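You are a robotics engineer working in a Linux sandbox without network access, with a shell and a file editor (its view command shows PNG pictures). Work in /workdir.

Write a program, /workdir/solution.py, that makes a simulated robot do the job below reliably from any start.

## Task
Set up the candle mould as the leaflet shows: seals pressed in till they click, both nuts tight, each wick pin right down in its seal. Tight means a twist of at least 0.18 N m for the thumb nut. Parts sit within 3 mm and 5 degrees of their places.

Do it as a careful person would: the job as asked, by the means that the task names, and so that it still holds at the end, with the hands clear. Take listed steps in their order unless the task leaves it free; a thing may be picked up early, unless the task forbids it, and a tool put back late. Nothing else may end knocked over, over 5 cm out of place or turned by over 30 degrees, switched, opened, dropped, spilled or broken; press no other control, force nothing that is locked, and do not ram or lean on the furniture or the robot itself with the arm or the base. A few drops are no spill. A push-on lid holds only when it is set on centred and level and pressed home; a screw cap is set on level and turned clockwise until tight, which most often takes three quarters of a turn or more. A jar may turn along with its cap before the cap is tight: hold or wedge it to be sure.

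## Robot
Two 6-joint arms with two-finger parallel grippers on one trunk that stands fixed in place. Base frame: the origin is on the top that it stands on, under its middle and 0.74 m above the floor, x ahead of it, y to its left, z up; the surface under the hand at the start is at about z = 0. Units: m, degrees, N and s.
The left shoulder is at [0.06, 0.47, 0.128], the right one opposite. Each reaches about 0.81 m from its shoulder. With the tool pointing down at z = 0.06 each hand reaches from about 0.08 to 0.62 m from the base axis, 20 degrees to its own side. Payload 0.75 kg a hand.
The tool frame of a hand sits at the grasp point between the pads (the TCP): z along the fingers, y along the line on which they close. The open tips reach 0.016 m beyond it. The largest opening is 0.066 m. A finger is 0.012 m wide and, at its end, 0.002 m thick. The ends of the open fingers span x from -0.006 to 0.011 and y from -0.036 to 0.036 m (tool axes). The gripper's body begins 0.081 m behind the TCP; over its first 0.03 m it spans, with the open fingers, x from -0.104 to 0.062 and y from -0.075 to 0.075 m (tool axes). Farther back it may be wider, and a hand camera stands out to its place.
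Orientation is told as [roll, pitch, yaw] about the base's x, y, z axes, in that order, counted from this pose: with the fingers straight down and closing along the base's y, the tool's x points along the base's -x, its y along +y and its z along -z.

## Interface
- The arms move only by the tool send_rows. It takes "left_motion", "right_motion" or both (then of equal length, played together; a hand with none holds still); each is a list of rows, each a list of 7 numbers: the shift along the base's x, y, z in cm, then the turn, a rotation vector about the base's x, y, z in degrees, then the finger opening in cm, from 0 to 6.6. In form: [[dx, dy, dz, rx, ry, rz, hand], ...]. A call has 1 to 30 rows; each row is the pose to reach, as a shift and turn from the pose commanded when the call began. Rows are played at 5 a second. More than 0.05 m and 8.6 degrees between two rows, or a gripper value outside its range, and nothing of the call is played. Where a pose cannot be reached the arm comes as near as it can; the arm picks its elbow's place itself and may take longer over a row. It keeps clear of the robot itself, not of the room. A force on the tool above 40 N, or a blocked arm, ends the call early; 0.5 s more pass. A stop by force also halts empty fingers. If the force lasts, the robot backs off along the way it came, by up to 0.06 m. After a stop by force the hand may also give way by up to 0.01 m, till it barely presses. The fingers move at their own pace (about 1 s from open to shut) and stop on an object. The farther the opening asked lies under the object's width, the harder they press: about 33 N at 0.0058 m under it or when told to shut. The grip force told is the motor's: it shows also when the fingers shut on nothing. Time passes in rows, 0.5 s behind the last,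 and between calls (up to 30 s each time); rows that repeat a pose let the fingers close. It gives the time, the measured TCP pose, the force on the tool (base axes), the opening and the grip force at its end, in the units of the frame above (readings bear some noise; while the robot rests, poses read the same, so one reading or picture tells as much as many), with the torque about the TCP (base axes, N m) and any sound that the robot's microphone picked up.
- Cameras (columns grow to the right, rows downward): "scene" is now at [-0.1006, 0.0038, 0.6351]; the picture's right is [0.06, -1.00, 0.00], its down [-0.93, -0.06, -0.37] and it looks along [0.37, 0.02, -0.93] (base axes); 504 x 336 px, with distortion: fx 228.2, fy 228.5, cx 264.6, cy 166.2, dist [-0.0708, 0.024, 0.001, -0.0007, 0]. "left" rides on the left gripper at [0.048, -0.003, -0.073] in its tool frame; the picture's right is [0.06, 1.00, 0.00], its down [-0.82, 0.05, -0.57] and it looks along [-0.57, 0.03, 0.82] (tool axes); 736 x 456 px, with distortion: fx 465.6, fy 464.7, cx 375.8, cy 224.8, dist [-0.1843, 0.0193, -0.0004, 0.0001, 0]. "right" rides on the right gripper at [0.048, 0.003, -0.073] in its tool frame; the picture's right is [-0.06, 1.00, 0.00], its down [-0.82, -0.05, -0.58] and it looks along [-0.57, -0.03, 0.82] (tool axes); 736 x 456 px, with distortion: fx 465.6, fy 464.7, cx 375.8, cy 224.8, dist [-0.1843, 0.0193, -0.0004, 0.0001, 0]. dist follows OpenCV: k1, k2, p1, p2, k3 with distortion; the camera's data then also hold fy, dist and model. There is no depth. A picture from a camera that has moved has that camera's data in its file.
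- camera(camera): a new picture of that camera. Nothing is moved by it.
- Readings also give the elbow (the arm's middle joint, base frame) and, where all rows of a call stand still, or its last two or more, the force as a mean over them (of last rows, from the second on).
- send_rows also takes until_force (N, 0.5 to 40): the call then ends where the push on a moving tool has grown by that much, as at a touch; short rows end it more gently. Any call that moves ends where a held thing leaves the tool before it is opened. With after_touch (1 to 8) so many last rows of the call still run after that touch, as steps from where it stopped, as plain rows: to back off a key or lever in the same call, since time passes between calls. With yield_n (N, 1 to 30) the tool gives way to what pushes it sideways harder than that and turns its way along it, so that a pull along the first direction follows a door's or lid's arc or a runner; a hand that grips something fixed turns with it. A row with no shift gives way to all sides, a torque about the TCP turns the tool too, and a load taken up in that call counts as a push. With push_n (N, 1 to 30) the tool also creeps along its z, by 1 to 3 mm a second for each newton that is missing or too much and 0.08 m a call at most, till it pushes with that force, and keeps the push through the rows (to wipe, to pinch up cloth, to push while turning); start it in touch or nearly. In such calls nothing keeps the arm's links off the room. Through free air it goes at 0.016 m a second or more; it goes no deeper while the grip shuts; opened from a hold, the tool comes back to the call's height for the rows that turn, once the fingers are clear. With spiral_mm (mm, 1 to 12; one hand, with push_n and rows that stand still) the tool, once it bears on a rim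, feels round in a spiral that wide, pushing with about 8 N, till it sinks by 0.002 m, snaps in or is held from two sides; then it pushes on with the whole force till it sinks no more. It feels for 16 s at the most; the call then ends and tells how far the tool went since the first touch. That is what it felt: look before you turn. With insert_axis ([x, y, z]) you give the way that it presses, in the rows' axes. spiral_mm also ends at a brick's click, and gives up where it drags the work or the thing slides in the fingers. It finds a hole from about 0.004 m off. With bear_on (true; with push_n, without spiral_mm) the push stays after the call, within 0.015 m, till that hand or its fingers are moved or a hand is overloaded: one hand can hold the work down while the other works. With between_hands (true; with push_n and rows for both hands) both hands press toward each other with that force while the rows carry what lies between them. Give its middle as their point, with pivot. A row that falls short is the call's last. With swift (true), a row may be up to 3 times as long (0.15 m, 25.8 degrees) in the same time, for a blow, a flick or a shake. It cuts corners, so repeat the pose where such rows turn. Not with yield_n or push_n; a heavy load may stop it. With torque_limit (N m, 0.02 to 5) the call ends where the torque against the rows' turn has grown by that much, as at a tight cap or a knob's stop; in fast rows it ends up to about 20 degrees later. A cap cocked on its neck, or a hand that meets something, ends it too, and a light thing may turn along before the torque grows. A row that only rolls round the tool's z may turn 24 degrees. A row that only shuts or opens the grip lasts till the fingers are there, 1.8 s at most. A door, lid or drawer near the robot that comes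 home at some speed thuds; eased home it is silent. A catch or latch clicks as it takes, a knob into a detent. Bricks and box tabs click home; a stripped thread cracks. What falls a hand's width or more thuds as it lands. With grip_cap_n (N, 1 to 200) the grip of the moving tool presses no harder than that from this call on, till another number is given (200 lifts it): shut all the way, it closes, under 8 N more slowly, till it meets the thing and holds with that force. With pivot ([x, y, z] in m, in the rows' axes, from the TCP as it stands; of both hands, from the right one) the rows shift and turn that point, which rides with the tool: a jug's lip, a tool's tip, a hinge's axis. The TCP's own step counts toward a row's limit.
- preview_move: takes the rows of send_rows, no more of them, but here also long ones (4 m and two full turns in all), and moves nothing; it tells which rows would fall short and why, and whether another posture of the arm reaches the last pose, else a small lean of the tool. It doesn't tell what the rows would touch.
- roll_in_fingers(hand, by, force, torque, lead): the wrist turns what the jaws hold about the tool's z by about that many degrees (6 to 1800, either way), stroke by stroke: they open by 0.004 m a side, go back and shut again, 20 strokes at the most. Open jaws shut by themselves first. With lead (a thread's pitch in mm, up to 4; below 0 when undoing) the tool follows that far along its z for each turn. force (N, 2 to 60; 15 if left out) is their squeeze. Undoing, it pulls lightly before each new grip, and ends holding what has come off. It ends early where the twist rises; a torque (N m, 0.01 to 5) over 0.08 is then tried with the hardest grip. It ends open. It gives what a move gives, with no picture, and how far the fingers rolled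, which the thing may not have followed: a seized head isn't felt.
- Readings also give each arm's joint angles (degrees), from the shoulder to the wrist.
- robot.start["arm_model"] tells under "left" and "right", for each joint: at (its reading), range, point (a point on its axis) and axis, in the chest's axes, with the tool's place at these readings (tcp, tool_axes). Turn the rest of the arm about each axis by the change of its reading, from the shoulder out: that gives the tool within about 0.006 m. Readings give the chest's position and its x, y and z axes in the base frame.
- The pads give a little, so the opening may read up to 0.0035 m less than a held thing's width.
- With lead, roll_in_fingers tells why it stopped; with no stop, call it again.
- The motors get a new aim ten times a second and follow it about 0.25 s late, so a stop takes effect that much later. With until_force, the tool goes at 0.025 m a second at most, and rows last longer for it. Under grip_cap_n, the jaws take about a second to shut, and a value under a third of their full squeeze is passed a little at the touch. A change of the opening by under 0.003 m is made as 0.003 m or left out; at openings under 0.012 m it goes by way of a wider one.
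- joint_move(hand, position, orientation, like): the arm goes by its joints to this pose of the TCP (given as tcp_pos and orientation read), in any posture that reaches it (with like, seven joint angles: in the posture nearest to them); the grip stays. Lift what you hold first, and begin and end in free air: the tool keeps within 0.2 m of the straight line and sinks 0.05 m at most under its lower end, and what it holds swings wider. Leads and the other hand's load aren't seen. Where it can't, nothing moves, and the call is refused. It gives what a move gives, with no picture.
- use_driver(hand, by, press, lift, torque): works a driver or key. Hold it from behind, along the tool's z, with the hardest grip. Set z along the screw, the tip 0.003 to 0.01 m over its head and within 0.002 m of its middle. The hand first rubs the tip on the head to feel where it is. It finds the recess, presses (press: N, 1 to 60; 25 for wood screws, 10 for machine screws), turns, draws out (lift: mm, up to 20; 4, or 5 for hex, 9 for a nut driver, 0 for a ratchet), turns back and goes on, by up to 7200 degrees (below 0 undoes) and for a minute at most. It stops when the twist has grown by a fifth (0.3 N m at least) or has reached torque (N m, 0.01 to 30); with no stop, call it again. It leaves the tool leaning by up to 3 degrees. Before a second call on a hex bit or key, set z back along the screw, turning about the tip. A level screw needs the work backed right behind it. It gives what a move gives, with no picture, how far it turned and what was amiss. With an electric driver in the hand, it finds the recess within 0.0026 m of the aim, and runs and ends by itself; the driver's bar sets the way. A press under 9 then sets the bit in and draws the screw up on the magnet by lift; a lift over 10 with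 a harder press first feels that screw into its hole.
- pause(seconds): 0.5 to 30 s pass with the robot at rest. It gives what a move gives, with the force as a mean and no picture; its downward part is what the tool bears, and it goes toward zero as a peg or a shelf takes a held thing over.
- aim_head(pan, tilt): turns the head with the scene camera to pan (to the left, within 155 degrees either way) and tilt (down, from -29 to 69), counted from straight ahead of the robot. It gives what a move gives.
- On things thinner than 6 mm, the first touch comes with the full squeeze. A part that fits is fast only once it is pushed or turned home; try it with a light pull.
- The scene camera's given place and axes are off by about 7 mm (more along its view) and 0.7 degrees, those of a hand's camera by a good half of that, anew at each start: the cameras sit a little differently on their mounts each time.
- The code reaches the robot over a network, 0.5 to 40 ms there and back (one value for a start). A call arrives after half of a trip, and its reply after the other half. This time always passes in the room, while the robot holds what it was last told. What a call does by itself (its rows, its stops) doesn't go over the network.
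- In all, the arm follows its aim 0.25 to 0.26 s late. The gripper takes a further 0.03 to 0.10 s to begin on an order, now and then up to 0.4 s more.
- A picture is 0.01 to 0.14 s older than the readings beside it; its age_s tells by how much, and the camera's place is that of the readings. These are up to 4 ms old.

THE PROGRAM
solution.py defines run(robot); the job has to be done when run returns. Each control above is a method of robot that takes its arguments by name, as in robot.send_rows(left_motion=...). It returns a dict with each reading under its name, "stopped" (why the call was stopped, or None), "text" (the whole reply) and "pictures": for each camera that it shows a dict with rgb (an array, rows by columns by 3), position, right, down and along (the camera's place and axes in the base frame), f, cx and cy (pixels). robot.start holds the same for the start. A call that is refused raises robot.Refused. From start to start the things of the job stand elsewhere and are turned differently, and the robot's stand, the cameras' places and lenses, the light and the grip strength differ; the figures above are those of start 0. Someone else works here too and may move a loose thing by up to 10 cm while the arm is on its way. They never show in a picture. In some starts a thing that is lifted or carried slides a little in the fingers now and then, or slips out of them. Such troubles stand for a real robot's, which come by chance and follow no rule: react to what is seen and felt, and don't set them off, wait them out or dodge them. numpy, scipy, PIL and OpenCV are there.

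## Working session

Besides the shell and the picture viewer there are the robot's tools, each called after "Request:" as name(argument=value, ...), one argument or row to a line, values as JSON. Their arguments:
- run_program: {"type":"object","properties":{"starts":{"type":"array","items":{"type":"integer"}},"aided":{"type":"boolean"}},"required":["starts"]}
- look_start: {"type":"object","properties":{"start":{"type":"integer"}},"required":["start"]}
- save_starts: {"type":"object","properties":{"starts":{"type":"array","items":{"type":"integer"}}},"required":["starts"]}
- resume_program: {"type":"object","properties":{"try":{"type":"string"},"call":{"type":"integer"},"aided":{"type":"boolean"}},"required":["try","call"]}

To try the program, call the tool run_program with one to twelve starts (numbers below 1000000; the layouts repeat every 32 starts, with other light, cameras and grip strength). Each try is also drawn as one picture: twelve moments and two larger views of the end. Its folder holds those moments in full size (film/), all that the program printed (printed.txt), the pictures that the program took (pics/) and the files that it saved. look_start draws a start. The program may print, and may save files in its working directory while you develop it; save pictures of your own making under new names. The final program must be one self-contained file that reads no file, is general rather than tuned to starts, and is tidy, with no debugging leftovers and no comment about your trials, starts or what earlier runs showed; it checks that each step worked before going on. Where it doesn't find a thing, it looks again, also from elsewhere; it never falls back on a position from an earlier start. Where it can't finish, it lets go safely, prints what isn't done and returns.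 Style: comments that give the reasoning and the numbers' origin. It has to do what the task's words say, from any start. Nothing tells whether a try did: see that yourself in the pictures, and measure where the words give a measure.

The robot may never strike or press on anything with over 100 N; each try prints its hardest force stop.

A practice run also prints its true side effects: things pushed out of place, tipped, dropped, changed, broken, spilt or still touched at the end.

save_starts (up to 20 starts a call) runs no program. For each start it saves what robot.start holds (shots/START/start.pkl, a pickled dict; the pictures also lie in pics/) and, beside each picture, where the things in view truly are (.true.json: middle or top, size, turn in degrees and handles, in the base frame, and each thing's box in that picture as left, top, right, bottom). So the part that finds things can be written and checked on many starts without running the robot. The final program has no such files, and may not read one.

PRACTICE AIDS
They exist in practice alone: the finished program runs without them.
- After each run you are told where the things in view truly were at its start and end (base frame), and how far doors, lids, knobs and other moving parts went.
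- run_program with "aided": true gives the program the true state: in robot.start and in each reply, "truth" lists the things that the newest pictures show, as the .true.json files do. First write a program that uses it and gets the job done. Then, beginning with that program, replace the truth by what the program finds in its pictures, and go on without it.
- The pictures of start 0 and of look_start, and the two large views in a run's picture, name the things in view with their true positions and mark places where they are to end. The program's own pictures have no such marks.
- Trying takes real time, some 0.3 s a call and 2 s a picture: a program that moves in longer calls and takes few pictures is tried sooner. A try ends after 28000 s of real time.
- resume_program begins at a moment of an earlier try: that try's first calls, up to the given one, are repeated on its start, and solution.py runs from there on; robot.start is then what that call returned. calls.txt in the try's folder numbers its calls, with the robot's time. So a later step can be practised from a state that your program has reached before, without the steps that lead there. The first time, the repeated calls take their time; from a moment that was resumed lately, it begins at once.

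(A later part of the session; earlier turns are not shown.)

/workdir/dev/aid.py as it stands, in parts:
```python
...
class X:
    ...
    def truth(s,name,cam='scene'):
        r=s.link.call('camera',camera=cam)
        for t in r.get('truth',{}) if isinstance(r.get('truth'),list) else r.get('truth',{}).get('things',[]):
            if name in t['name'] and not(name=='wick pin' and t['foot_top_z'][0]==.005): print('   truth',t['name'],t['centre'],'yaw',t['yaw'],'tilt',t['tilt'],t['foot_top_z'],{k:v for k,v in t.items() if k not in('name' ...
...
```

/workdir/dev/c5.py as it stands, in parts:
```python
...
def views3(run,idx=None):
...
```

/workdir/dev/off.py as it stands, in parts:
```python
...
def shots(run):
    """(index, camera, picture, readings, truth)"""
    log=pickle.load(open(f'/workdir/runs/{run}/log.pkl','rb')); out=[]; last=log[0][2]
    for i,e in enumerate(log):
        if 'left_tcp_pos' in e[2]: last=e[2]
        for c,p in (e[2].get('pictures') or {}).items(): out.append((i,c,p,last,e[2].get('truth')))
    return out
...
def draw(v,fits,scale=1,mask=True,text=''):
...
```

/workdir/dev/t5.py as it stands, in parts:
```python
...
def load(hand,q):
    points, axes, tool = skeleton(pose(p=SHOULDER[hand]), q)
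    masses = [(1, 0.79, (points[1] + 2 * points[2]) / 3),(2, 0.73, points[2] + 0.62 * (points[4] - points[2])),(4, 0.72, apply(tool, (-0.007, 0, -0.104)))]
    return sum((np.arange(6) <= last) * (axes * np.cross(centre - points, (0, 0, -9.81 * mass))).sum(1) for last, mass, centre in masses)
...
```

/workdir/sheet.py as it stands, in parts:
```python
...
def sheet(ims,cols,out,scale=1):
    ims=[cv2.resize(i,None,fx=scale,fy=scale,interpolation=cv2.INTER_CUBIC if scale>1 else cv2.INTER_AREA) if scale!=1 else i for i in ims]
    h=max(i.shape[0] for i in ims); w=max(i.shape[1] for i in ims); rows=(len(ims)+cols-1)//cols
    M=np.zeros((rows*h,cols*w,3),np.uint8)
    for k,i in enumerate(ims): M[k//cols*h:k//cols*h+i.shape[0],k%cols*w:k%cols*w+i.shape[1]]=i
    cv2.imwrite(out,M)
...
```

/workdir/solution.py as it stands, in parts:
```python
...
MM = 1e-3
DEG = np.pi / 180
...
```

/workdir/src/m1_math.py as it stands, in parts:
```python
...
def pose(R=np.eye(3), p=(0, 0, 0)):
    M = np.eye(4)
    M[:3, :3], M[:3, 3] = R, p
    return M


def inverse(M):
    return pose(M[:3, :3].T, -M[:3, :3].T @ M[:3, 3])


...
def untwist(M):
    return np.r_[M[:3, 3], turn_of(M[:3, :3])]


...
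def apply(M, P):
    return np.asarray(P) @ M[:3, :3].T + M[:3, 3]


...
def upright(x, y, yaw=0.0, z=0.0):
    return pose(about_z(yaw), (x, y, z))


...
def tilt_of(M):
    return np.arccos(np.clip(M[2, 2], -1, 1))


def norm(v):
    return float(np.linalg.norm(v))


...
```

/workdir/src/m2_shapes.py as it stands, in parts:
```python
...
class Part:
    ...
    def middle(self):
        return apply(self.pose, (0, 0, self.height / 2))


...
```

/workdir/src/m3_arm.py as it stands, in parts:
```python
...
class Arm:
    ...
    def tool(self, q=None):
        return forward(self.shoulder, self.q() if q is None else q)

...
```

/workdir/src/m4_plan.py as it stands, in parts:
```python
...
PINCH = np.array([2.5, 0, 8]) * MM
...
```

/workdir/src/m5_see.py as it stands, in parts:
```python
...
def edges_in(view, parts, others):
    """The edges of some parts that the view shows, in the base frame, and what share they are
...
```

```bash
cd /workdir && cat dev/aid.py dev/x10.py dev/x7.py dev/x8.py dev/x9.py; ls dev v runs | head -150
```

```text
DQ={'left':np.radians([-.13,.02,.04,0,-.31,-4.76]),'right':np.radians([.98,.27,-.04,-2.21,-.57,1.81])}
NAMES={'small seal':('seal',0),'medium seal':('seal',1),'large seal':('seal',2),'small mould tube':('tube',0),'medium mould tube':('tube',1),'large mould tube':('tube',2),'pouring pan':('pan',None),'wick bridge':('bridge',None),'thumb nut':('nut',None),'wick pin':('pin',None),'mould base':('base',None)}
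def parts_from_truth(things):
    P=[]
    for t in things:
        if t['name'] in NAMES:
            P.append(Part(*NAMES[t['name']],at=upright(*t['centre'][:2],t['yaw']*DEG,t['foot_top_z'][0])))
        if t['name']=='mould leaflet' and t['centre'][1]>-.4:
            P.append(Part('leaflet',at=upright(*t['centre'][:2],t['yaw']*DEG)@pose(about_x(-30*DEG),(0,-.095,0))))
    pins=[t['centre'] for t in things if t['name']=='wick pin' and t['foot_top_z'][0]==.005]
    if len(pins)==3 and not any(p.kind=='base' for p in P):
        c=np.mean(pins,0); P.append(Part('base',at=upright(round((c[0]-.131-.005)/.05)*.05+.005,round((c[1]-.27-.02)/.05)*.05+.02,-90*DEG)))
    b=[p for p in P if p.kind=='base']
    if b: P.append(Part('block',at=upright(b[0].pose[0,3]+.131,b[0].pose[1,3]+.27,-90*DEG)))
    return P
RISE={'seal':20*MM,'tube':30*MM,'pan':65*MM,'bridge':42*MM,'nut':27*MM,'pin':128*MM}
class X:
    def __init__(s,robot):
        s.link=Link(robot); s.arms={h:Arm(s.link,h) for h in SHOULDER}
        for h,a in s.arms.items(): a.offset=DQ[h]
        s.parts=parts_from_truth(pickle.load(open('/workdir/dev/truth.pkl','rb'))[3]); s.base=s.get('base')
    def get(s,kind,i=0): return [p for p in s.parts if p.kind==kind and p.size in(None,i)][0 if kind in('seal','tube') else i]
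    def seat(s,kind,i=0):
        x=SOCKET_X[i] if kind in('seal','tube','pin') else (i*2-1)*POST_X if kind=='nut' else 0
        return s.base.pose@upright(x,0,0,SEAT_Z[kind])
    def room(s,but=None): return Room([p for p in s.parts if p is not but])
    def parkq(s,a): return a.reach(pose(leaning(0,0),(0.3,SHOULDER[a.hand][1],0.32)))
    def go(s,a,q,body,but=None):
        r=s.room(but).route(a,a.q(),q,body); a.travel(r)
    def park(s,a): s.go(a,s.parkq(a),Body(a.opening))
    def truth(s,name,cam='scene'):
        r=s.link.call('camera',camera=cam)
        for t in r.get('truth',{}) if isinstance(r.get('truth'),list) else r.get('truth',{}).get('things',[]):
            if name in t['name'] and not(name=='wick pin' and t['foot_top_z'][0]==.005): print('   truth',t['name'],t['centre'],'yaw',t['yaw'],'tilt',t['tilt'],t['foot_top_z'],{k:v for k,v in t.items() if k not in('name','centre','yaw','tilt','foot_top_z','size','box')})
    def plan(s,part,goal,hands=('left','right'),relay=False,rise=None,pick=lambda g:True):
        room=s.room(part); best=[]
        for h in hands:
            a=s.arms[h]
            for g in filter(pick,grips_of(part,relay)):
                A=stations(a,g,part,part.pose,room,g.wide,45*MM)
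                B=A and stations(a,g,part,goal,room,g.loose,rise or RISE[part.kind],5)
                if B: best.append((g.cost+A[0].cost+B[0].cost,A[0],B[0]))
        best.sort(key=lambda b:b[0])
        if not best: return None
        c,A,B=best[0]; print('plan',part.name,A.arm.hand,'lean',A.grip.lean,'cost %.1f'%c,(A.arm.reach(A.tool)/DEG).round(),(A.arm.reach(B.tool)/DEG).round()); return A,B
    def hover(s,st,body,but):
        room=s.room(but); best=None
        for up in np.arange(0,.16,.02):
            M=raised(st.tool,st.rise+up); q=st.arm.reach(M)
            if q is None: break
            c=room.clearance(st.arm.hand,q,body)
            if best is None or c>best[0]+.002: best=c,M,q
            if c>.018: break
        return best[1:]
    def say(s,a,tag,goal):
        print('  ',tag,'miss',gap(goal,a.tool())[:3]/MM,gap(goal,a.tool())[3:]/DEG,'F',a.read('force'),'open',a.read('opening'),a.read('grip_force'),'t',s.link.latest['time'])
    def pick(s,part,A):
        a=A.arm; a.opening=A.grip.wide; M,q=s.hover(A,Body(A.grip.wide),None); s.go(a,q,Body(OPEN))
        for cam in(a.hand,'scene'):
            r=s.link.call('camera',camera=cam); T=r['truth'] if isinstance(r['truth'],list) else r['truth']['things']
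            c=[p for p in parts_from_truth(T) if p.name==part.name and norm(p.pose[:3,3]-part.pose[:3,3])<(.11 if part.kind!='pin' else .02)]
            if c:
                if norm(c[0].pose[:3,3]-part.pose[:3,3])>.002: print('MOVED',c[0].pose[:3,3]); part.pose=c[0].pose; return None
                break
        a.glide(raised(A.tool,12*MM)); a.glide(A.tool,4*MM); a.settle(A.tool,PINCH); s.say(a,'at grip',A.tool)
        a.set_fingers(0); s.say(a,'shut',A.tool); G=inverse(A.part_pose)@a.tool(); G=G@pose(p=(0,(inverse(G))[1,3] if 0 else apply(inverse(G),apply(A.grip.pose,PINCH))[1],0))
        s.link.call('camera',camera=a.hand)
        a.glide(raised(A.tool,A.rise)); s.link.call('camera',camera=a.hand); s.say(a,'lifted',raised(A.tool,A.rise))
        return G
    def fetch(s,part,goal,**k):
        while True:
            A,B=s.plan(part,goal,**k)
            for o in s.arms.values():
                if o is not A.arm and norm(o.q()-s.parkq(o))>.2: s.park(o)
            G=s.pick(part,A)
            if G is not None: s.carry(part,B,G); return A.arm,B,G
    def carry(s,part,B,G):
        a=B.arm; B.tool=B.part_pose@G; body=Body(B.grip.width,part,G); M,q=s.hover(B,body,part); s.go(a,q,body,part)
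        a.glide(raised(B.tool,B.rise)); s.link.call('camera',camera=a.hand)
    def release(s,part,B):
        a=B.arm; a.set_fingers(B.grip.loose); s.link.call('camera',camera=a.hand); part.pose=B.part_pose
        B.rise=35*MM; M,q=s.hover(B,Body(B.grip.loose),None); a.glide(M)
    def watch(s,a,pt,az,dist=.17):
        for lean in(55,50,45,40,30):
            R=leaning(az*DEG,lean*DEG); M=pose(R,np.array(pt)-R@(np.array([.048,0,-.073])+dist*np.array([-.574,0,.819]))); q=a.reach(M)
            if q is not None and s.room().clearance(a.hand,q,Body(OPEN))>.015: a.opening=OPEN; s.go(a,q,Body(OPEN)); return
        print('no watch')
MOUNT={'left':twist(np.array([0.0478,-0.0028,-0.0733,-0.4902,-0.4614,1.4596])),'right':twist(np.array([0.0476,0.0029,-0.0722,-0.4691,-0.4979,1.5744]))}
def vantages(arm,target,distance,room,leans):
    out=[]; body=Body(OPEN)
    for az in range(0,360,20):
        for lean in leans:
            R=leaning(az*DEG,lean*DEG); M=pose(R,np.array(target)-apply(pose(R)@MOUNT[arm.hand],distance*np.array([0,-.15,1])))
            q=arm.reach(M)
            if q is None or (leeway(arm.hand,q)<np.array([6,5,15,30,10,8])*DEG).any(): continue
            if apply(M,body.corners)[:,2].min()<.16 or room.clearance(arm.hand,q,body)<.039: continue
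            out.append((q,lean))
    return out
def design(arm,C,B,n):
    H=np.diag(1/np.array([2*DEG]*6+[.01,.01,2*DEG])**2); rows=[]
    for q,_ in C:
        J=np.c_[jacobian(arm.hand,q,B[:3,3]),np.eye(6)[:,[0,1,5]]]/np.array([.0005]*3+[.15*DEG]*3)[:,None]; rows.append(J.T@J)
    out=[]
    for _ in range(n):
        k=max((k for k in range(len(C)) if k not in out),key=lambda k:np.linalg.slogdet(H+rows[k])[1]); H=H+rows[k]; out.append(k)
    return [C[k][0] for k in out]
def plan_looks(x,a):
    room=x.room(); B=x.base.pose; C=[c for d in(.24,.3) for c in vantages(a,apply(B,(0,0,.03)),d,room,(-60,-45,-30,-15,0,10,20))]; Q=design(a,C,B,5)
    for t in ([(.12,.17),(.43,.2),(.36,.45)] if a.hand=='left' else [(.12,-.2),(.43,-.24)]):
        c=vantages(a,(*t,0),.4,room,(-35,-25,-15,-5))
        if c: Q.append(min(c,key=lambda c:abs(c[1]+25)/20+norm(c[0][3:]-[0,1.5,0]))[0])
        else: print('no vantage',t)
    out=[]; q=x.parkq(a)
    while Q:
        k=min(range(len(Q)),key=lambda k:norm(Q[k]-q)); q=Q.pop(k); out.append(q)
    return out,len(C)
def main(robot):
    x=X(robot)
    for a in x.arms.values(): a.offset=np.zeros(6)
    T=pickle.load(open('/workdir/dev/truth.pkl','rb'))[int(os.getcwd().split('start')[-1])%32]
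    x.parts=parts_from_truth(T)
    for a in x.arms.values(): a.take_charge()
    for a in x.arms.values(): x.park(a)
    x.link.call('aim_head',pan=0,tilt=58); x.link.call('camera',camera='scene'); x.base=x.get('base')
    for a in x.arms.values():
        for q in plan_looks(x,a)[0]:
            x.go(a,q,Body(OPEN)); x.link.call('camera',camera=a.hand)
        x.park(a)
    x.link.call('camera',camera='scene')
def main(robot):
    if 'left_tcp_pos' not in robot.start: robot.start=robot.pause(seconds=.5)
    x=X(robot); a=x.arms['right']; a.opening=.04; a.take_charge()
    S=x.seat('nut',1); z=.143
    def over(c,z):
        M=pose(leaning(0,0),(S[0,3],S[1,3],z+.0115+.010)); q=joints_for('right',M); q[5]=c; return q
    def tz(): return a.read('torque')[2]
    for stroke in range(7):
        q=over(-155*DEG,z); a.opening=.036; a.travel([a.q(),q]) if stroke==0 else a.play([a.aim+np.r_[0,0,0,0,0,-22*DEG*k] for k in range(1,8)]) and a.play([a.aim+np.r_[0,0,0,0,0,-22*DEG*k] for k in range(1,8)])
        a.settle(forward('right',q),(0,0,.01),.7*MM); a.set_fingers(0); x.say(a,'shut',forward('right',q))
        ok=True
        for half in (0,1):
            ok=a.play([a.aim+np.r_[0,0,0,0,0,22*DEG*k] for k in range(1,8)],torque_limit=.1)
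            print('   roll',a.q()[5]/DEG,'tz',a.read('torque'),a.read('opening'),x.link.latest['time'],x.link.latest['stopped'])
            if not ok: break
        x.truth('thumb',a.hand)
        if not ok: break
        z-=1.25*MM*308/360; a.set_fingers(.036)
    a.aim=a.q_read()
    for k in range(30):
        if a.q()[5]>165*DEG: break
        ok=a.play([a.aim+np.r_[0,0,0,0,0,3*DEG]]*2); print('   step %.1f'%(a.q()[5]/DEG),'tz',a.read('torque'),x.link.latest['stopped'])
        if k%6==5: x.truth('thumb',a.hand)
        if not ok or 'heard' in x.link.latest: break
def main(robot):
    if 'left_tcp_pos' not in robot.start: robot.start=robot.pause(seconds=.5)
    x=X(robot)
    for i in(0,1,2):
        for k in('seal','tube'): x.get(k,i).pose=x.seat(k,i)
    for k in('pan','bridge'): x.get(k).pose=x.seat(k)
    for a in x.arms.values(): a.opening=a.read('opening'); a.take_charge()
    R=x.arms['right']
    for i in (0,1,2):
        part=x.get('pin',2-i); S=x.seat('pin',2-i)
        a,B,G=x.fetch(part,raised(S,14*MM),hands=['left'],rise=(139+6-28-14)*MM); tip=apply(inverse(G),(0,0,0))
        if i==0: x.watch(R,(.305,-.04,.15),40,.22)
        M=raised(B.tool,B.rise); a.settle(M,tip,.4*MM); x.say(a,'above',M); x.truth('wick pin',a.hand); x.truth('wick pin','right')
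        for z in (130,110,70,50,42):
            M=raised(B.tool,(z-42)*MM); a.follow(a.line(M,3*MM)); x.say(a,'z %.0f'%z,M)
            if z in(130,70): x.truth('wick pin',a.hand)
        x.truth('wick pin','right'); x.release(part,B); x.truth('wick pin','right')
        part.pose=S
        if i==0: break
def main(robot):
    if 'left_tcp_pos' not in robot.start: robot.start=robot.pause(seconds=.5)
    x=X(robot)
    for i in(0,1,2):
        for k in('seal','tube'): x.get(k,i).pose=x.seat(k,i)
    for k in('pan','bridge'): x.get(k).pose=x.seat(k)
    for a in x.arms.values(): a.opening=a.read('opening')
    a=x.arms['left']; a.take_charge(); a.set_fingers(0)
    S=x.seat('pin',2); spot=np.array([-4,0,14])*MM
    R=a.tool()[:3,:3]; M=pose(R,S[:3,3]*[1,1,0]+(0,0,.167)-R@spot)
    a.glide(raised(M,.012)); a.settle(raised(M,.008),spot); x.link.call('camera',camera='right')
    a.glide(M,2*MM); x.say(a,'touch',M); x.truth('wick pin','right')
    for F in (3,6,10,15,22):
        M=raised(M,-1.5*MM); a.press(M,np.array([0,0,-F])); x.say(a,'F %d'%F,M); x.truth('wick pin','right')
    a.glide(raised(M,.03)); x.truth('wick pin','right')
dev:
aid.py
c1.py
c2.py
c3.py
c4.py
c5.py
c6.py
cal020.pkl
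cal3.pkl
calib.pkl
chk.py
chk2.py
devtail.py
e1.py
e2.py
e3.py
explib.py
feas.py
fing0.py
fing1.py
fitbase.py
fiterr.py
fric.py
fric2.py
geo1.py
hull.py
kfit.py
kin.py
lagfit.py
lib.py
off.py
plot.py
probe.pkl
probe.py
probe2.py
probe3.py
s1.py
s2.py
s3.py
s4.py
sights.pkl
t.py
t2.py
t3.py
t4.py
t4b.py
t5.py
t6.py
truth.pkl
vis0.py
x1.py
x10.py
x2.py
x3.py
x4.py
x5.py
x6.py
x7.py
x8.py
x9.py

runs:
002_start1
004_start5
005_start3
006_start3
007_start3
008_start3
008_start36
009_start3
009_start40
010_start3
011_start3
011_start40
012_start3
013_start3
014_start3
015_start3
016_start3
017_start3
018_start3
019_start3
020_start0
020_start1
020_start12
020_start14
020_start20
020_start25
020_start30
020_start4
020_start7
020_start8

v:
a.png
b.png
```

```bash
cd /workdir && cat > dev/h1.py <<'E'
from c5 import *
ims=[]
for run,idx in (('013_start3',(20,127,130)),('014_start3',(117,)),('015_start3',(12,21,39)),('016_start3',(9,14)),('018_start3',(9,11,16))):
    for v,parts in views3(run,idx):
        ims.append(draw(v,[],1,False,'%s %d'%(run[:3],v.i)))
sheet(ims,3,'/workdir/v/a.png',.8)
E
cd dev && python3 h1.py; ls /workdir/runs/020_start0 /workdir/runs/020_start0/pics | head -40
```

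```text
/workdir/runs/020_start0:
calls.txt
film
film.png
log.pkl
notes.pkl
pics
printed.txt
solution.py

/workdir/runs/020_start0/pics:
000_left.json
000_left.png
000_right.json
000_right.png
000_scene.json
000_scene.png
007_scene.json
007_scene.png
009_left.json
009_left.png
011_left.json
011_left.png
014_left.json
014_left.png
016_left.json
016_left.png
018_left.json
018_left.png
022_left.json
022_left.png
024_left.json
024_left.png
027_left.json
027_left.png
031_right.json
031_right.png
033_right.json
033_right.png
037_right.json
```

View /workdir/v/a.png

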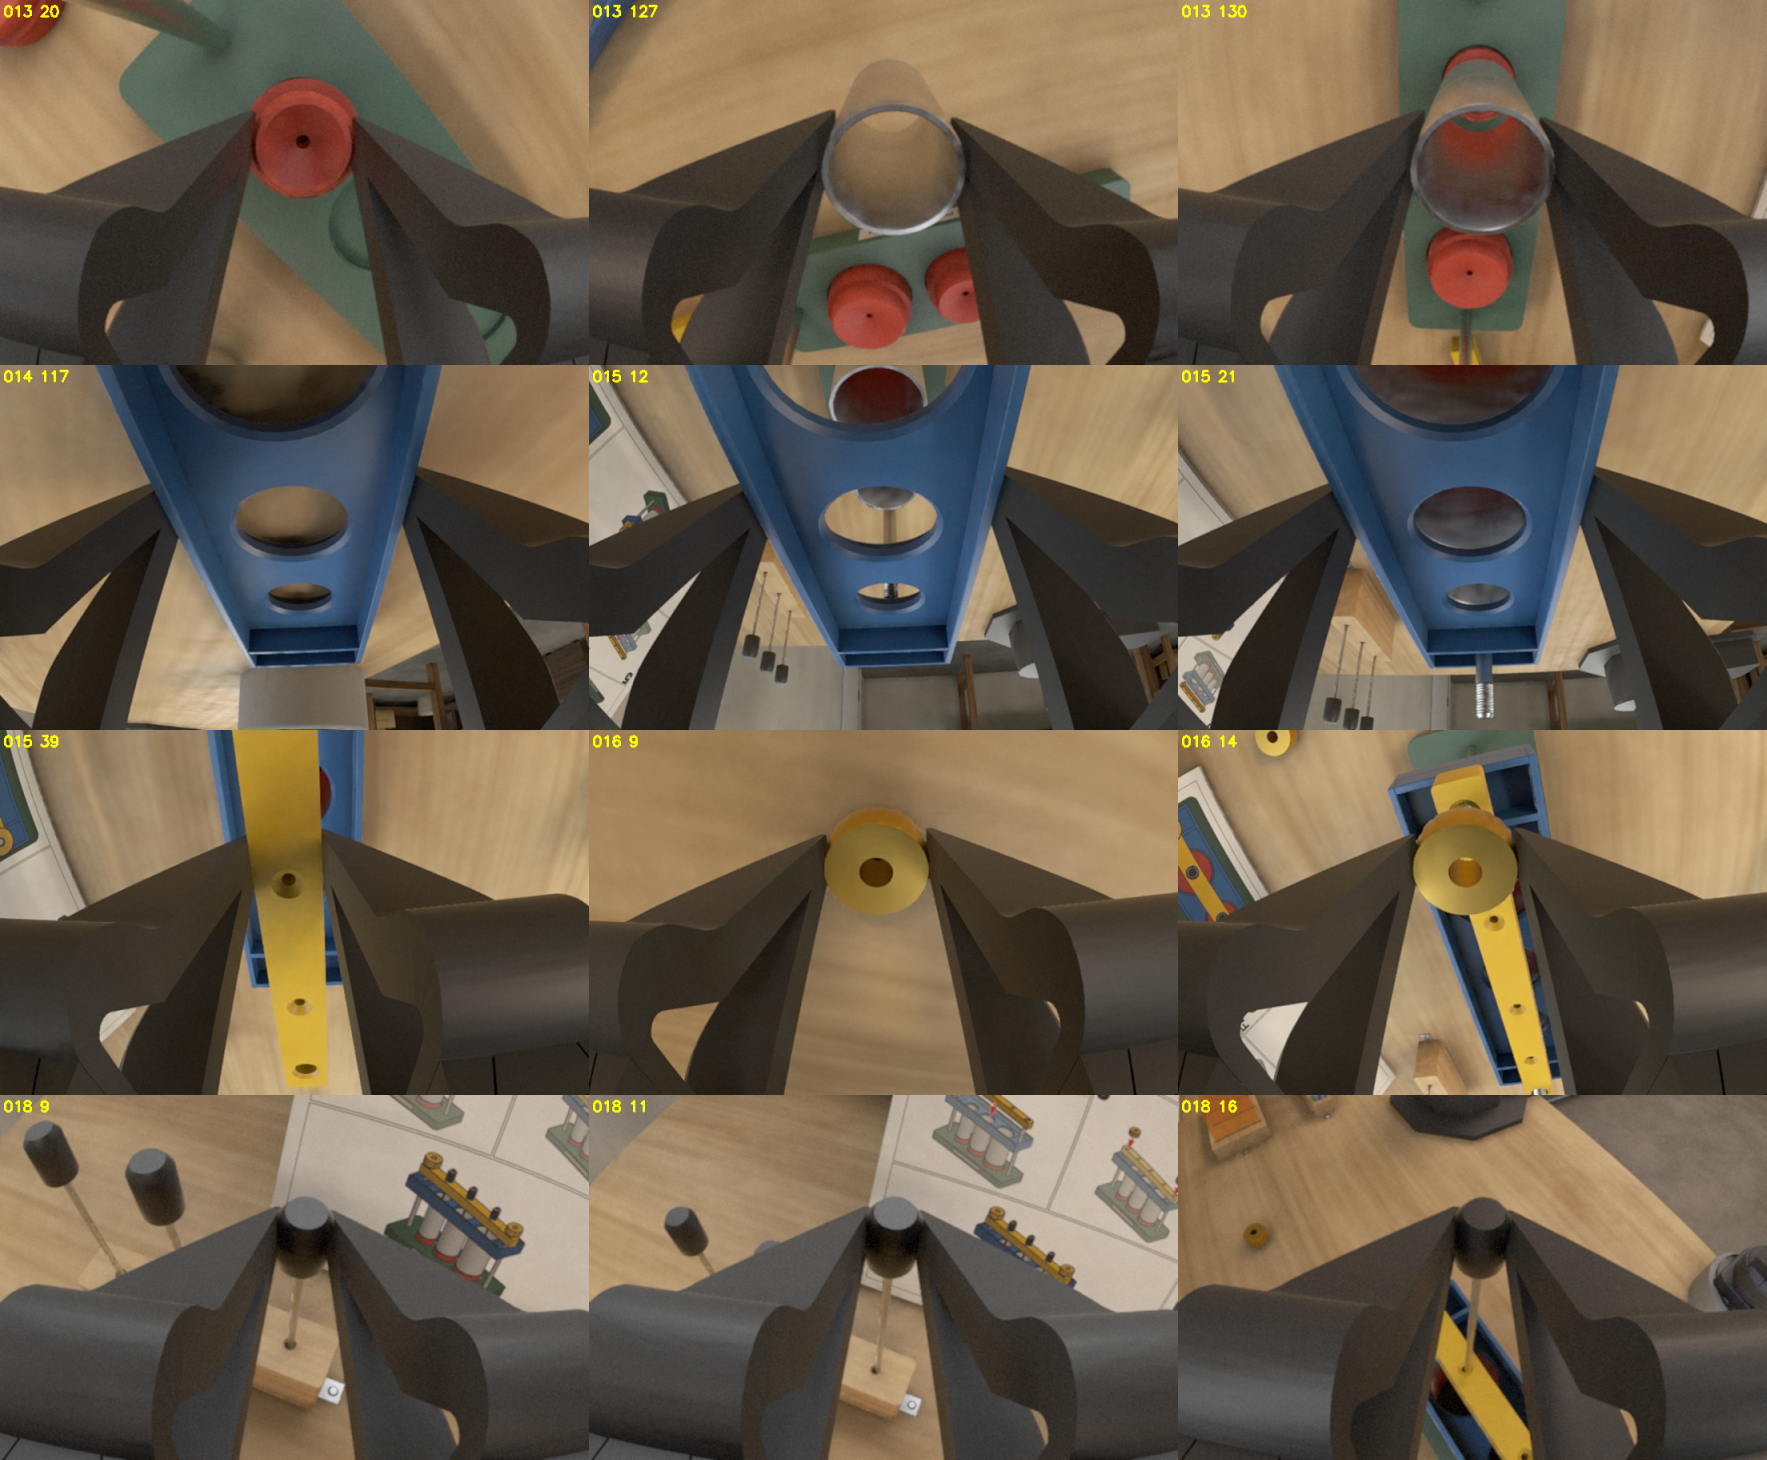

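View /workdir/start0/pics/000_scene.png

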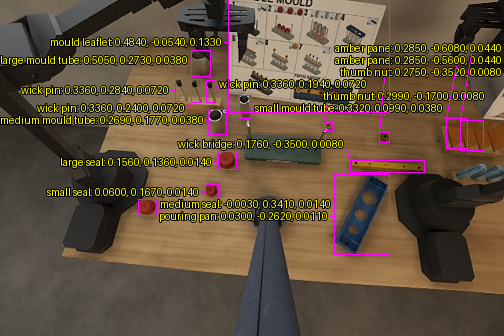

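```bash
cd /workdir/dev && cat > h2.py <<'E'
from c5 import *
ims=[]
def T_of(run,i):
    log=pickle.load(open(f'/workdir/runs/{run}/log.pkl','rb')); T=log[i][2]['truth']; return T if isinstance(T,list) else T['things']
for run,seq in (('013_start3',[(17,20),(58,61),(97,100),(127,130),(162,165),(198,201)]),('014_start3',[(112,117,122)]),('015_start3',[(29,34,39,49)]),('016_start3',[(4,9,14,20)]),('018_start3',[(5,9,11,16,25)])):
  for idx in seq:
    G=None
    for v,parts in views3(run,idx):
        pin=apply(v.tool,PINCH); p=min((p for p in parts if p.kind not in('base','block','leaflet')),key=lambda p:norm(apply(p.pose,(0,0,p.height*.8))-pin))
        t=min(T_of(run,v.i),key=lambda t:norm(np.array(t['centre'])-p.middle()))
        if p.round: p.pose=upright(*p.pose[:2,3],np.arctan2(v.tool[1,1],v.tool[0,1])-np.pi/2,p.pose[2,3])
        if G is None: G=inverse(p.pose)@v.tool
        q=Part(p.kind,p.size,v.tool@inverse(G)); q.held=True
        if p.kind=='seal': q.squash=min(1,(v.opening+.5*MM)/(2*p.r-5.4*MM))
        frame=v.tool@pose(p=PINCH)
        for k in range(2):
            f=Fit(v,edges_in(v,[q],[])[0],frame,np.array([3*MM,1*MM,3*MM,1*DEG,4*DEG,1*DEG]),np.array([5*MM,1*MM,5*MM,0,6*DEG,0])*(k==0)); q.pose=f.motion@q.pose
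        x=untwist(inverse(frame)@q.pose@G@inverse(v.tool)@frame)
        print(run[:3],v.i,p.name,'open %.1f sq %.2f'%(v.opening/MM,q.squash),'sup %.2f'%f.support,np.array(f.supports),'x',x[:3]/MM,x[3:]/DEG,'mid err',(q.middle()-p.middle())/MM,'tilt %.1f true %.1f'%(tilt_of(q.pose)/DEG,t['tilt']))
        ims.append(draw(v,[f],1,False,'%s %d'%(run[:3],v.i))[0:456,150:600])
sheet(ims,7,'/workdir/v/a.png',.65)
E
python3 h2.py; python3 - <<'E'
import pickle,numpy as np,collections
T=pickle.load(open('/workdir/dev/truth.pkl','rb'))
names=collections.defaultdict(list)
import sys; sys.path.insert(0,'/workdir/dev')
kit=('seal','mould tube','pouring pan','wick bridge','thumb nut','wick pin','mould base')
for s in range(32):
    th=T[s]; pins=[t['centre'] for t in th if t['name']=='wick pin']; by=np.mean(pins,0)[1]-.27; bx=np.mean(pins,0)[0]-.131
    other=[t for t in th if not any(k in t['name'] for k in kit) and not(t['name']=='mould leaflet' and t['centre'][1]>-.4)]
    mine=[t for t in th if any(k in t['name'] for k in kit)]
    def ext(t):
        a=np.radians(t['yaw']); return (abs(np.sin(a))*t['size'][0]+abs(np.cos(a))*t['size'][1])/2
    print(s,'kit right edge %.3f'%(by-min(t['centre'][1]-ext(t) for t in mine)),'nut %.3f'%(by-min(t['centre'][1] for t in mine if t['name']=='thumb nut')),[(t['name'],round(t['centre'][0]-bx,2),round(by-t['centre'][1]-ext(t),3),t['foot_top_z'][1]) for t in sorted(other,key=lambda t:-t['centre'][1])[:2]])
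E
```

```text
013 17 small seal open 23.0 sq 0.88 sup 0.88 [0.92 0.76] x [-0.17  0.2   0.5 ] [ 1.9   0.39 -1.32] mid err [-0.07  0.08 -0.52] tilt 1.4 true 0.0
013 20 small seal open 25.6 sq 0.98 sup 0.79 [0.79 0.81] x [-0.11 -0.13 -0.43] [-0.21  2.4   0.52] mid err [0.73 0.52 0.24] tilt 1.9 true 0.0
013 58 medium seal open 29.7 sq 0.87 sup 0.94 [0.96 0.84] x [ 1.56 -0.37 -1.65] [-0.46 -0.89  0.51] mid err [-1.4   0.1   1.68] tilt 1.0 true 0.0
013 61 medium seal open 33.0 sq 0.97 sup 0.78 [0.79 0.73] x [ 1.91 -0.35 -2.09] [-0.26 -0.85  0.15] mid err [-0.65  0.98  0.43] tilt 0.4 true 1.0
013 97 large seal open 37.5 sq 0.89 sup 0.95 [0.96 0.9 ] x [ 1.05  1.42 -0.63] [-0.63 -1.15 -0.19] mid err [1.59 0.88 0.25] tilt 1.3 true 0.0
013 100 large seal open 41.2 sq 0.98 sup 0.86 [0.87 0.84] x [ 1.23  1.34 -1.12] [-0.35 -0.45  0.09] mid err [ 0.91  2.02 -0.24] tilt 0.5 true 0.0
013 127 small tube open 30.6 sq 1.00 sup 0.61 [0.15 0.92 0.76] x [-1.8  -0.43  2.45] [-0.06  0.97  0.04] mid err [ 0.8  -0.69 -2.73] tilt 1.0 true 0.0
013 130 small tube open 30.6 sq 1.00 sup 0.77 [0.67 0.79 0.84] x [-1.81 -0.51  2.39] [-0.06  1.01  0.09] mid err [ 0.71  0.22 -3.4 ] tilt 0.9 true 0.0
013 162 medium tube open 38.7 sq 1.00 sup 0.69 [0.7  0.62 0.76] x [0.21 0.01 0.27] [-0.18 -0.18  0.03] mid err [-0.03  0.12 -0.29] tilt 0.3 true 0.0
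013 165 medium tube open 38.7 sq 1.00 sup 0.76 [0.73 0.67 0.9 ] x [0.17 0.02 0.5 ] [-0.11  0.11  0.02] mid err [ 0.81  0.7  -2.15] tilt 0.2 true 0.0
013 198 large tube open 46.9 sq 1.00 sup 0.72 [0.74 0.71 0.68] x [ 0.77  0.96 -0.14] [ 0.27  0.14 -0.13] mid err [ 0.51  1.06 -0.13] tilt 0.3 true 0.0
013 201 large tube open 46.9 sq 1.00 sup 0.75 [0.69 0.79 0.79] x [ 1.07  0.78 -0.01] [ 0.39  0.9  -0.1 ] mid err [ 0.74  0.57 -2.7 ] tilt 0.8 true 0.0
014 112 pan open 66.0 sq 1.00 sup 0.87 [0.82 0.91] x [0.7  0.02 1.3 ] [-0.02  0.13  0.21] mid err [ 0.1  -0.31 -1.49] tilt 0.2 true 0.0
014 117 pan open 57.8 sq 1.00 sup 0.12 [0.01 0.23] x [-0.96  0.28  0.06] [ 0.3  -8.06  0.45] mid err [ -3.     9.02 -41.73] tilt 8.2 true 0.0
014 122 pan open 57.8 sq 1.00 sup 0.22 [0.01 0.4 ] x [ 7.86  0.34 -6.43] [-0.38  6.47 -0.49] mid err [  1.12 -12.95 -42.15] tilt 7.0 true 1.0
015 29 bridge open 33.8 sq 1.00 sup 0.98 [0.98 0.97] x [0.59 0.04 0.73] [0.06 0.52 0.06] mid err [ 0.28 -1.02 -0.72] tilt 0.5 true 0.0
015 34 bridge open 17.4 sq 1.00 sup 0.21 [0.34 0.06] x [ 1.51  0.95 -1.  ] [-0.71 -2.66  0.1 ] mid err [ -1.67   1.19 -45.07] tilt 2.6 true 0.0
015 39 bridge open 17.4 sq 1.00 sup 0.23 [0.36 0.08] x [ 2.56  0.98 -0.39] [-0.7  -3.14  0.12] mid err [ -1.06   1.28 -46.19] tilt 3.3 true 0.0
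015 49 bridge open 17.4 sq 1.00 sup 0.22 [0.34 0.07] x [ 1.64  0.98 -1.52] [-0.68 -2.35  0.1 ] mid err [ -1.07   1.9  -43.59] tilt 3.1 true 1.0
016 4 nut open 44.4 sq 1.00 sup 0.75 [0.85 0.68 0.7  0.76] x [ 1.07 -0.43  0.39] [ 0.37 -1.09  0.03] mid err [ 0.12 -0.76 -0.32] tilt 1.1 true 0.0
016 9 nut open 26.9 sq 1.00 sup 0.15 [0.12 0.16 0.18 0.15] x [-4.99  0.14  3.15] [-0.28 -4.81 -0.03] mid err [ 11.08   1.69 -48.36] tilt 4.6 true 0.0
016 14 nut open 26.9 sq 1.00 sup 0.27 [0.1  0.42 0.44 0.1 ] x [5.79 0.5  2.64] [-0.76  0.48 -0.04] mid err [ -0.87  -5.66 -49.1 ] tilt 1.5 true 0.0
016 20 nut open 26.9 sq 1.00 sup 0.28 [0.25 0.39 0.28 0.16] x [-1.24 -1.26  7.1 ] [ 1.18 -2.6   0.09] mid err [  4.7    4.03 -53.41] tilt 2.5 true 1.0
018 5 pin open 29.9 sq 1.00 sup 0.64 [0.83 0.39] x [-0.65  0.45  0.12] [ 0.42 -0.31  0.94] mid err [-1.13  1.03 -0.64] tilt 1.1 true 1.0
018 9 pin open 12.5 sq 1.00 sup 0.33 [0.14 0.55] x [9.76 0.53 4.72] [0.1  5.34 0.24] mid err [ 17.23   6.84 -37.92] tilt 5.4 true 1.0
018 11 pin open 12.4 sq 1.00 sup 0.25 [0.07 0.48] x [4.02 0.74 4.52] [0.01 6.89 0.1 ] mid err [ 17.98   5.83 -42.68] tilt 7.1 true 0.0
018 16 pin open 12.4 sq 1.00 sup 0.24 [0.1  0.42] x [-0.28 -0.71 -0.05] [ 0.03 -0.2   0.  ] mid err [  1.43  -0.84 -45.43] tilt 0.6 true 1.0
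018 25 pin open 12.4 sq 1.00 sup 0.28 [0.11 0.51] x [-2.13  0.16  0.09] [0.19 0.36 0.42] mid err [  1.45  -1.16 -46.91] tilt 0.5 true 1.0
0 kit right edge 0.430 nut 0.321 [('amber pane', np.float64(0.08), np.float64(0.528), 0.083), ('amber pane', np.float64(0.08), np.float64(0.576), 0.083)]
1 kit right edge 0.441 nut 0.298 [('grooved post', np.float64(-0.05), np.float64(0.523), 0.105)]
2 kit right edge 0.374 nut 0.360 []
3 kit right edge 0.358 nut 0.334 []
4 kit right edge 0.419 nut 0.373 []
5 kit right edge 0.378 nut 0.237 [('amber pane', np.float64(0.08), np.float64(0.528), 0.083), ('grooved post', np.float64(-0.05), np.float64(0.522), 0.105)]
6 kit right edge 0.389 nut 0.245 []
7 kit right edge 0.376 nut 0.171 [('grooved post', np.float64(-0.05), np.float64(0.522), 0.105), ('grooved post', np.float64(-0.05), np.float64(0.568), 0.105)]
8 kit right edge 0.402 nut 0.185 []
9 kit right edge 0.390 nut 0.220 [('amber pane', np.float64(0.08), np.float64(0.528), 0.083), ('grooved post', np.float64(-0.05), np.float64(0.522), 0.105)]
10 kit right edge 0.378 nut 0.273 []
11 kit right edge 0.410 nut 0.202 []
12 kit right edge 0.375 nut 0.234 []
13 kit right edge 0.384 nut 0.140 []
14 kit right edge 0.423 nut 0.355 [('grooved post', np.float64(-0.05), np.float64(0.522), 0.105)]
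15 kit right edge 0.422 nut 0.263 []
16 kit right edge 0.396 nut 0.250 []
17 kit right edge 0.402 nut 0.250 [('grooved post', np.float64(-0.05), np.float64(0.522), 0.105)]
18 kit right edge 0.355 nut 0.326 []
19 kit right edge 0.377 nut 0.238 []
20 kit right edge 0.372 nut 0.287 [('grooved post', np.float64(-0.05), np.float64(0.523), 0.105)]
21 kit right edge 0.400 nut 0.227 []
22 kit right edge 0.416 nut 0.329 []
23 kit right edge 0.464 nut 0.287 [('grooved post', np.float64(-0.05), np.float64(0.523), 0.105)]
24 kit right edge 0.366 nut 0.306 []
25 kit right edge 0.356 nut 0.262 [('grooved post', np.float64(-0.05), np.float64(0.522), 0.105), ('grooved post', np.float64(-0.05), np.float64(0.568), 0.105)]
26 kit right edge 0.413 nut 0.171 [('grooved post', np.float64(-0.05), np.float64(0.522), 0.105)]
27 kit right edge 0.418 nut 0.270 []
28 kit right edge 0.376 nut 0.215 []
29 kit right edge 0.430 nut 0.175 []
30 kit right edge 0.433 nut 0.269 []
31 kit right edge 0.402 nut 0.310 []
```

View /workdir/v/a.png

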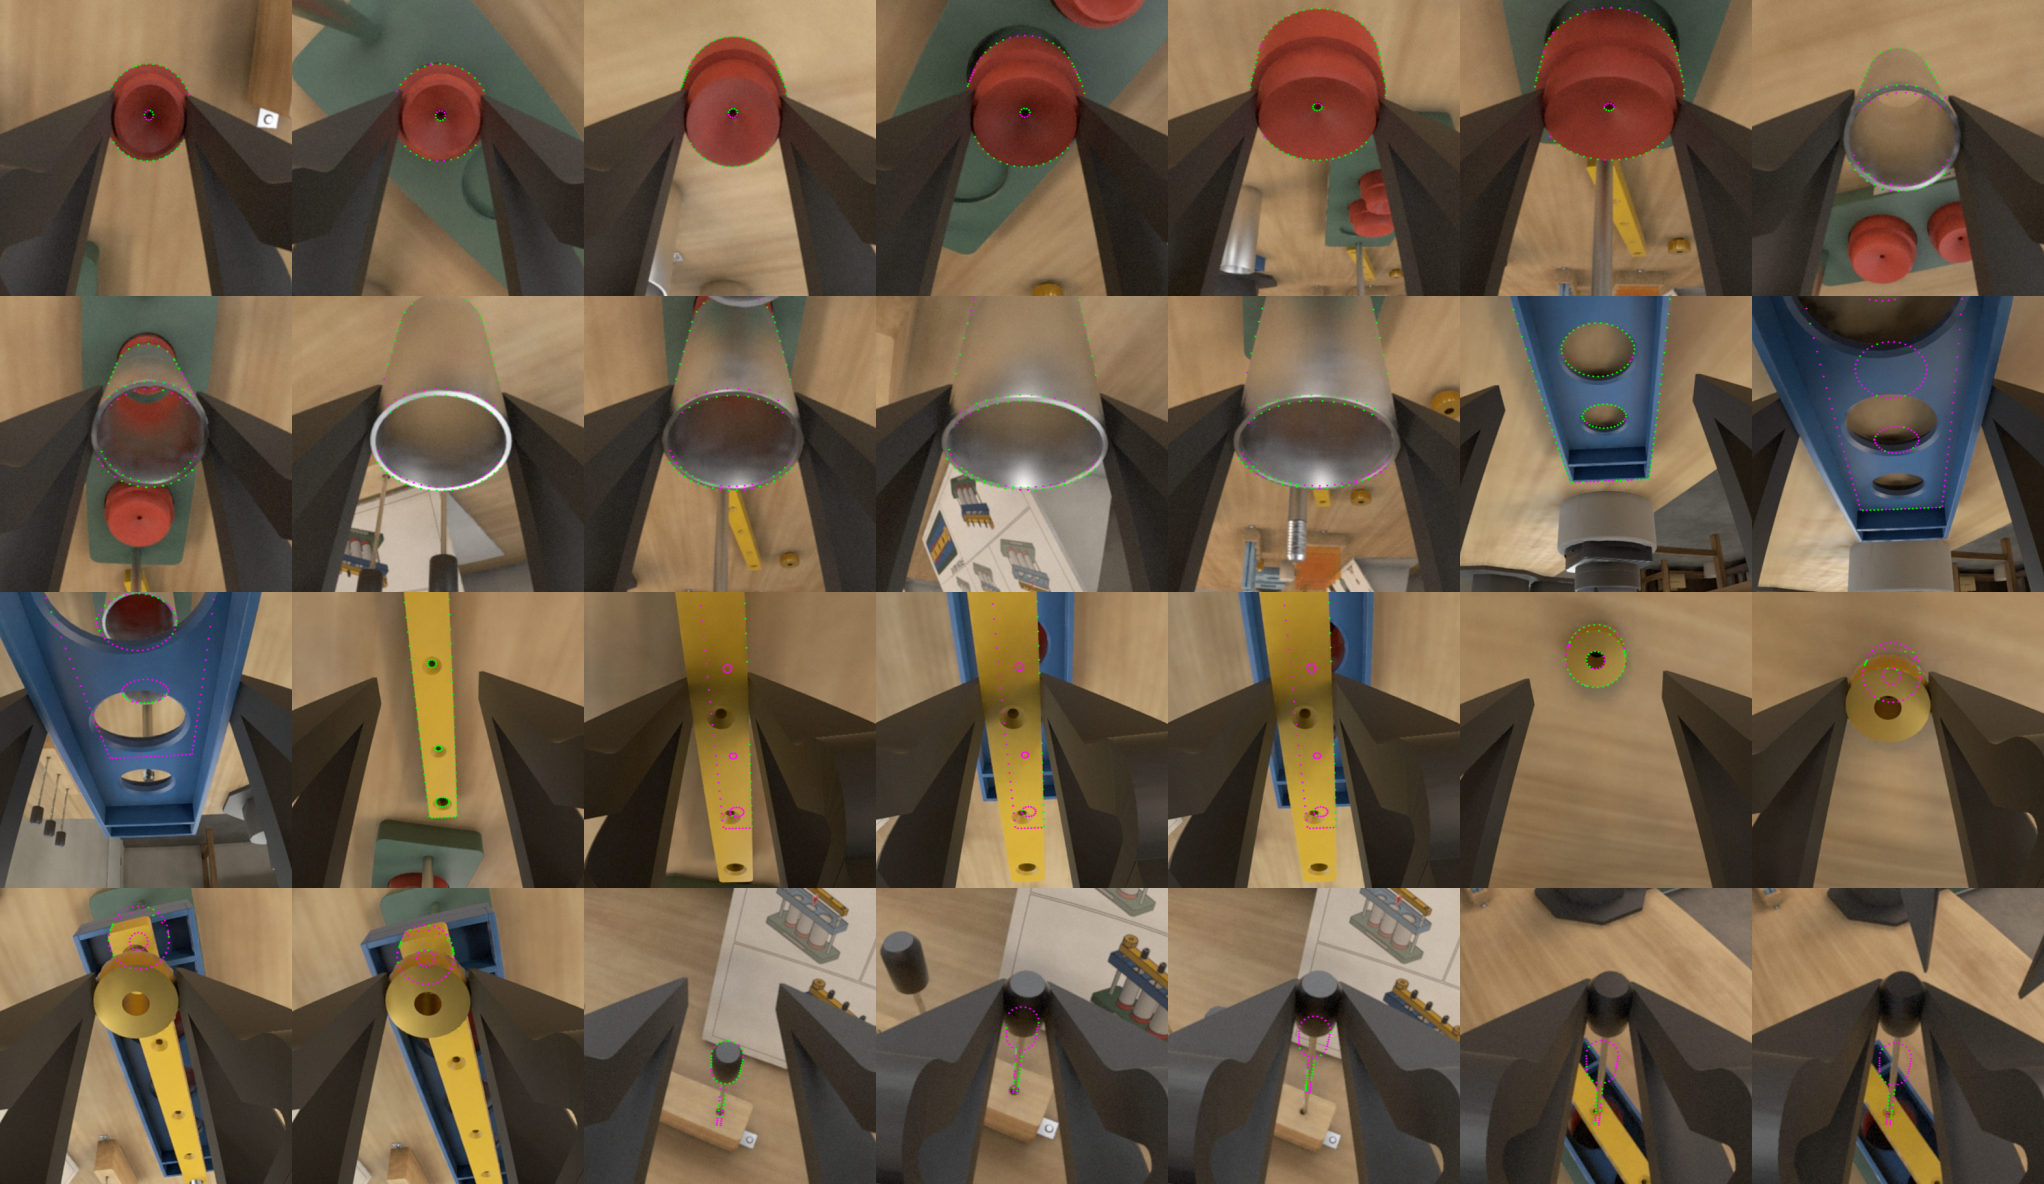

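```bash
cd /workdir/dev && sed -i 's/\[(112,117,122)\]/[(117,122)]/; s/(29,34,39,49)/(34,39,49)/; s/(4,9,14,20)/(9,14,20)/; s/(5,9,11,16,25)/(9,11,16,25)/; s/(.013_start3.,\[(17,20),(58,61),(97,100),(127,130),(162,165),(198,201)\]),//; s/sheet(ims,7,\(.*\),.65)/sheet(ims,4,\1,1)/' h2.py && python3 h2.py
```

```text
014 117 pan open 57.8 sq 1.00 sup 0.83 [0.72 0.91] x [ 0.54 -0.66  0.77] [ 0.05 -0.13  0.18] mid err [ 0.73  0.11 -0.88] tilt 0.1 true 0.0
014 122 pan open 57.8 sq 1.00 sup 0.86 [0.79 0.9 ] x [ 0.43 -0.64  0.86] [ 0.1  -0.08  0.06] mid err [ 0.81  0.12 -0.91] tilt 0.6 true 1.0
015 34 bridge open 17.4 sq 1.00 sup 0.84 [0.75 0.94] x [ 0.39 -0.22  1.26] [0.37 0.08 0.18] mid err [ 0.34 -0.34 -1.26] tilt 0.4 true 0.0
015 39 bridge open 17.4 sq 1.00 sup 0.92 [0.91 0.93] x [ 0.54 -0.21  1.09] [0.25 0.25 0.18] mid err [ 0.58 -0.37 -1.62] tilt 0.2 true 0.0
015 49 bridge open 17.4 sq 1.00 sup 0.91 [0.9  0.94] x [ 0.54 -0.21  1.08] [0.37 0.23 0.2 ] mid err [ 0.33 -0.43 -0.13] tilt 0.8 true 1.0
016 9 nut open 26.9 sq 1.00 sup 0.73 [0.8  0.66 0.79 0.68] x [-0.05 -0.6  -0.08] [0.04 1.09 0.01] mid err [ 0.14 -0.59  0.08] tilt 1.1 true 0.0
016 14 nut open 26.9 sq 1.00 sup 0.64 [0.11 0.9  0.81 0.73] x [ 0.48 -0.55 -1.32] [0.19 3.21 0.  ] mid err [-0.23 -1.73  0.39] tilt 3.7 true 0.0
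016 20 nut open 26.9 sq 1.00 sup 0.67 [0.19 0.83 0.93 0.75] x [ 0.32 -0.69 -0.79] [0.26 2.7  0.01] mid err [ 0.12 -0.91 -0.15] tilt 2.9 true 1.0
018 9 pin open 12.5 sq 1.00 sup 0.57 [0.72 0.49] x [-0.48 -0.93 -1.54] [0.21 3.03 0.36] mid err [0.76 1.68 0.39] tilt 3.1 true 1.0
018 11 pin open 12.4 sq 1.00 sup 0.61 [0.8  0.51] x [-0.22 -0.83 -1.97] [0.14 4.17 0.23] mid err [2.02 1.14 0.87] tilt 4.3 true 0.0
018 16 pin open 12.4 sq 1.00 sup 0.83 [0.91 0.78] x [-1.6  -0.77  0.2 ] [0.19 0.43 0.35] mid err [ 1.44 -0.66 -1.27] tilt 0.2 true 1.0
018 25 pin open 12.4 sq 1.00 sup 0.85 [0.96 0.79] x [-2.33 -0.69  1.45] [ 0.22 -1.44  0.45] mid err [ 2.15  0.22 -2.27] tilt 1.7 true 1.0
```

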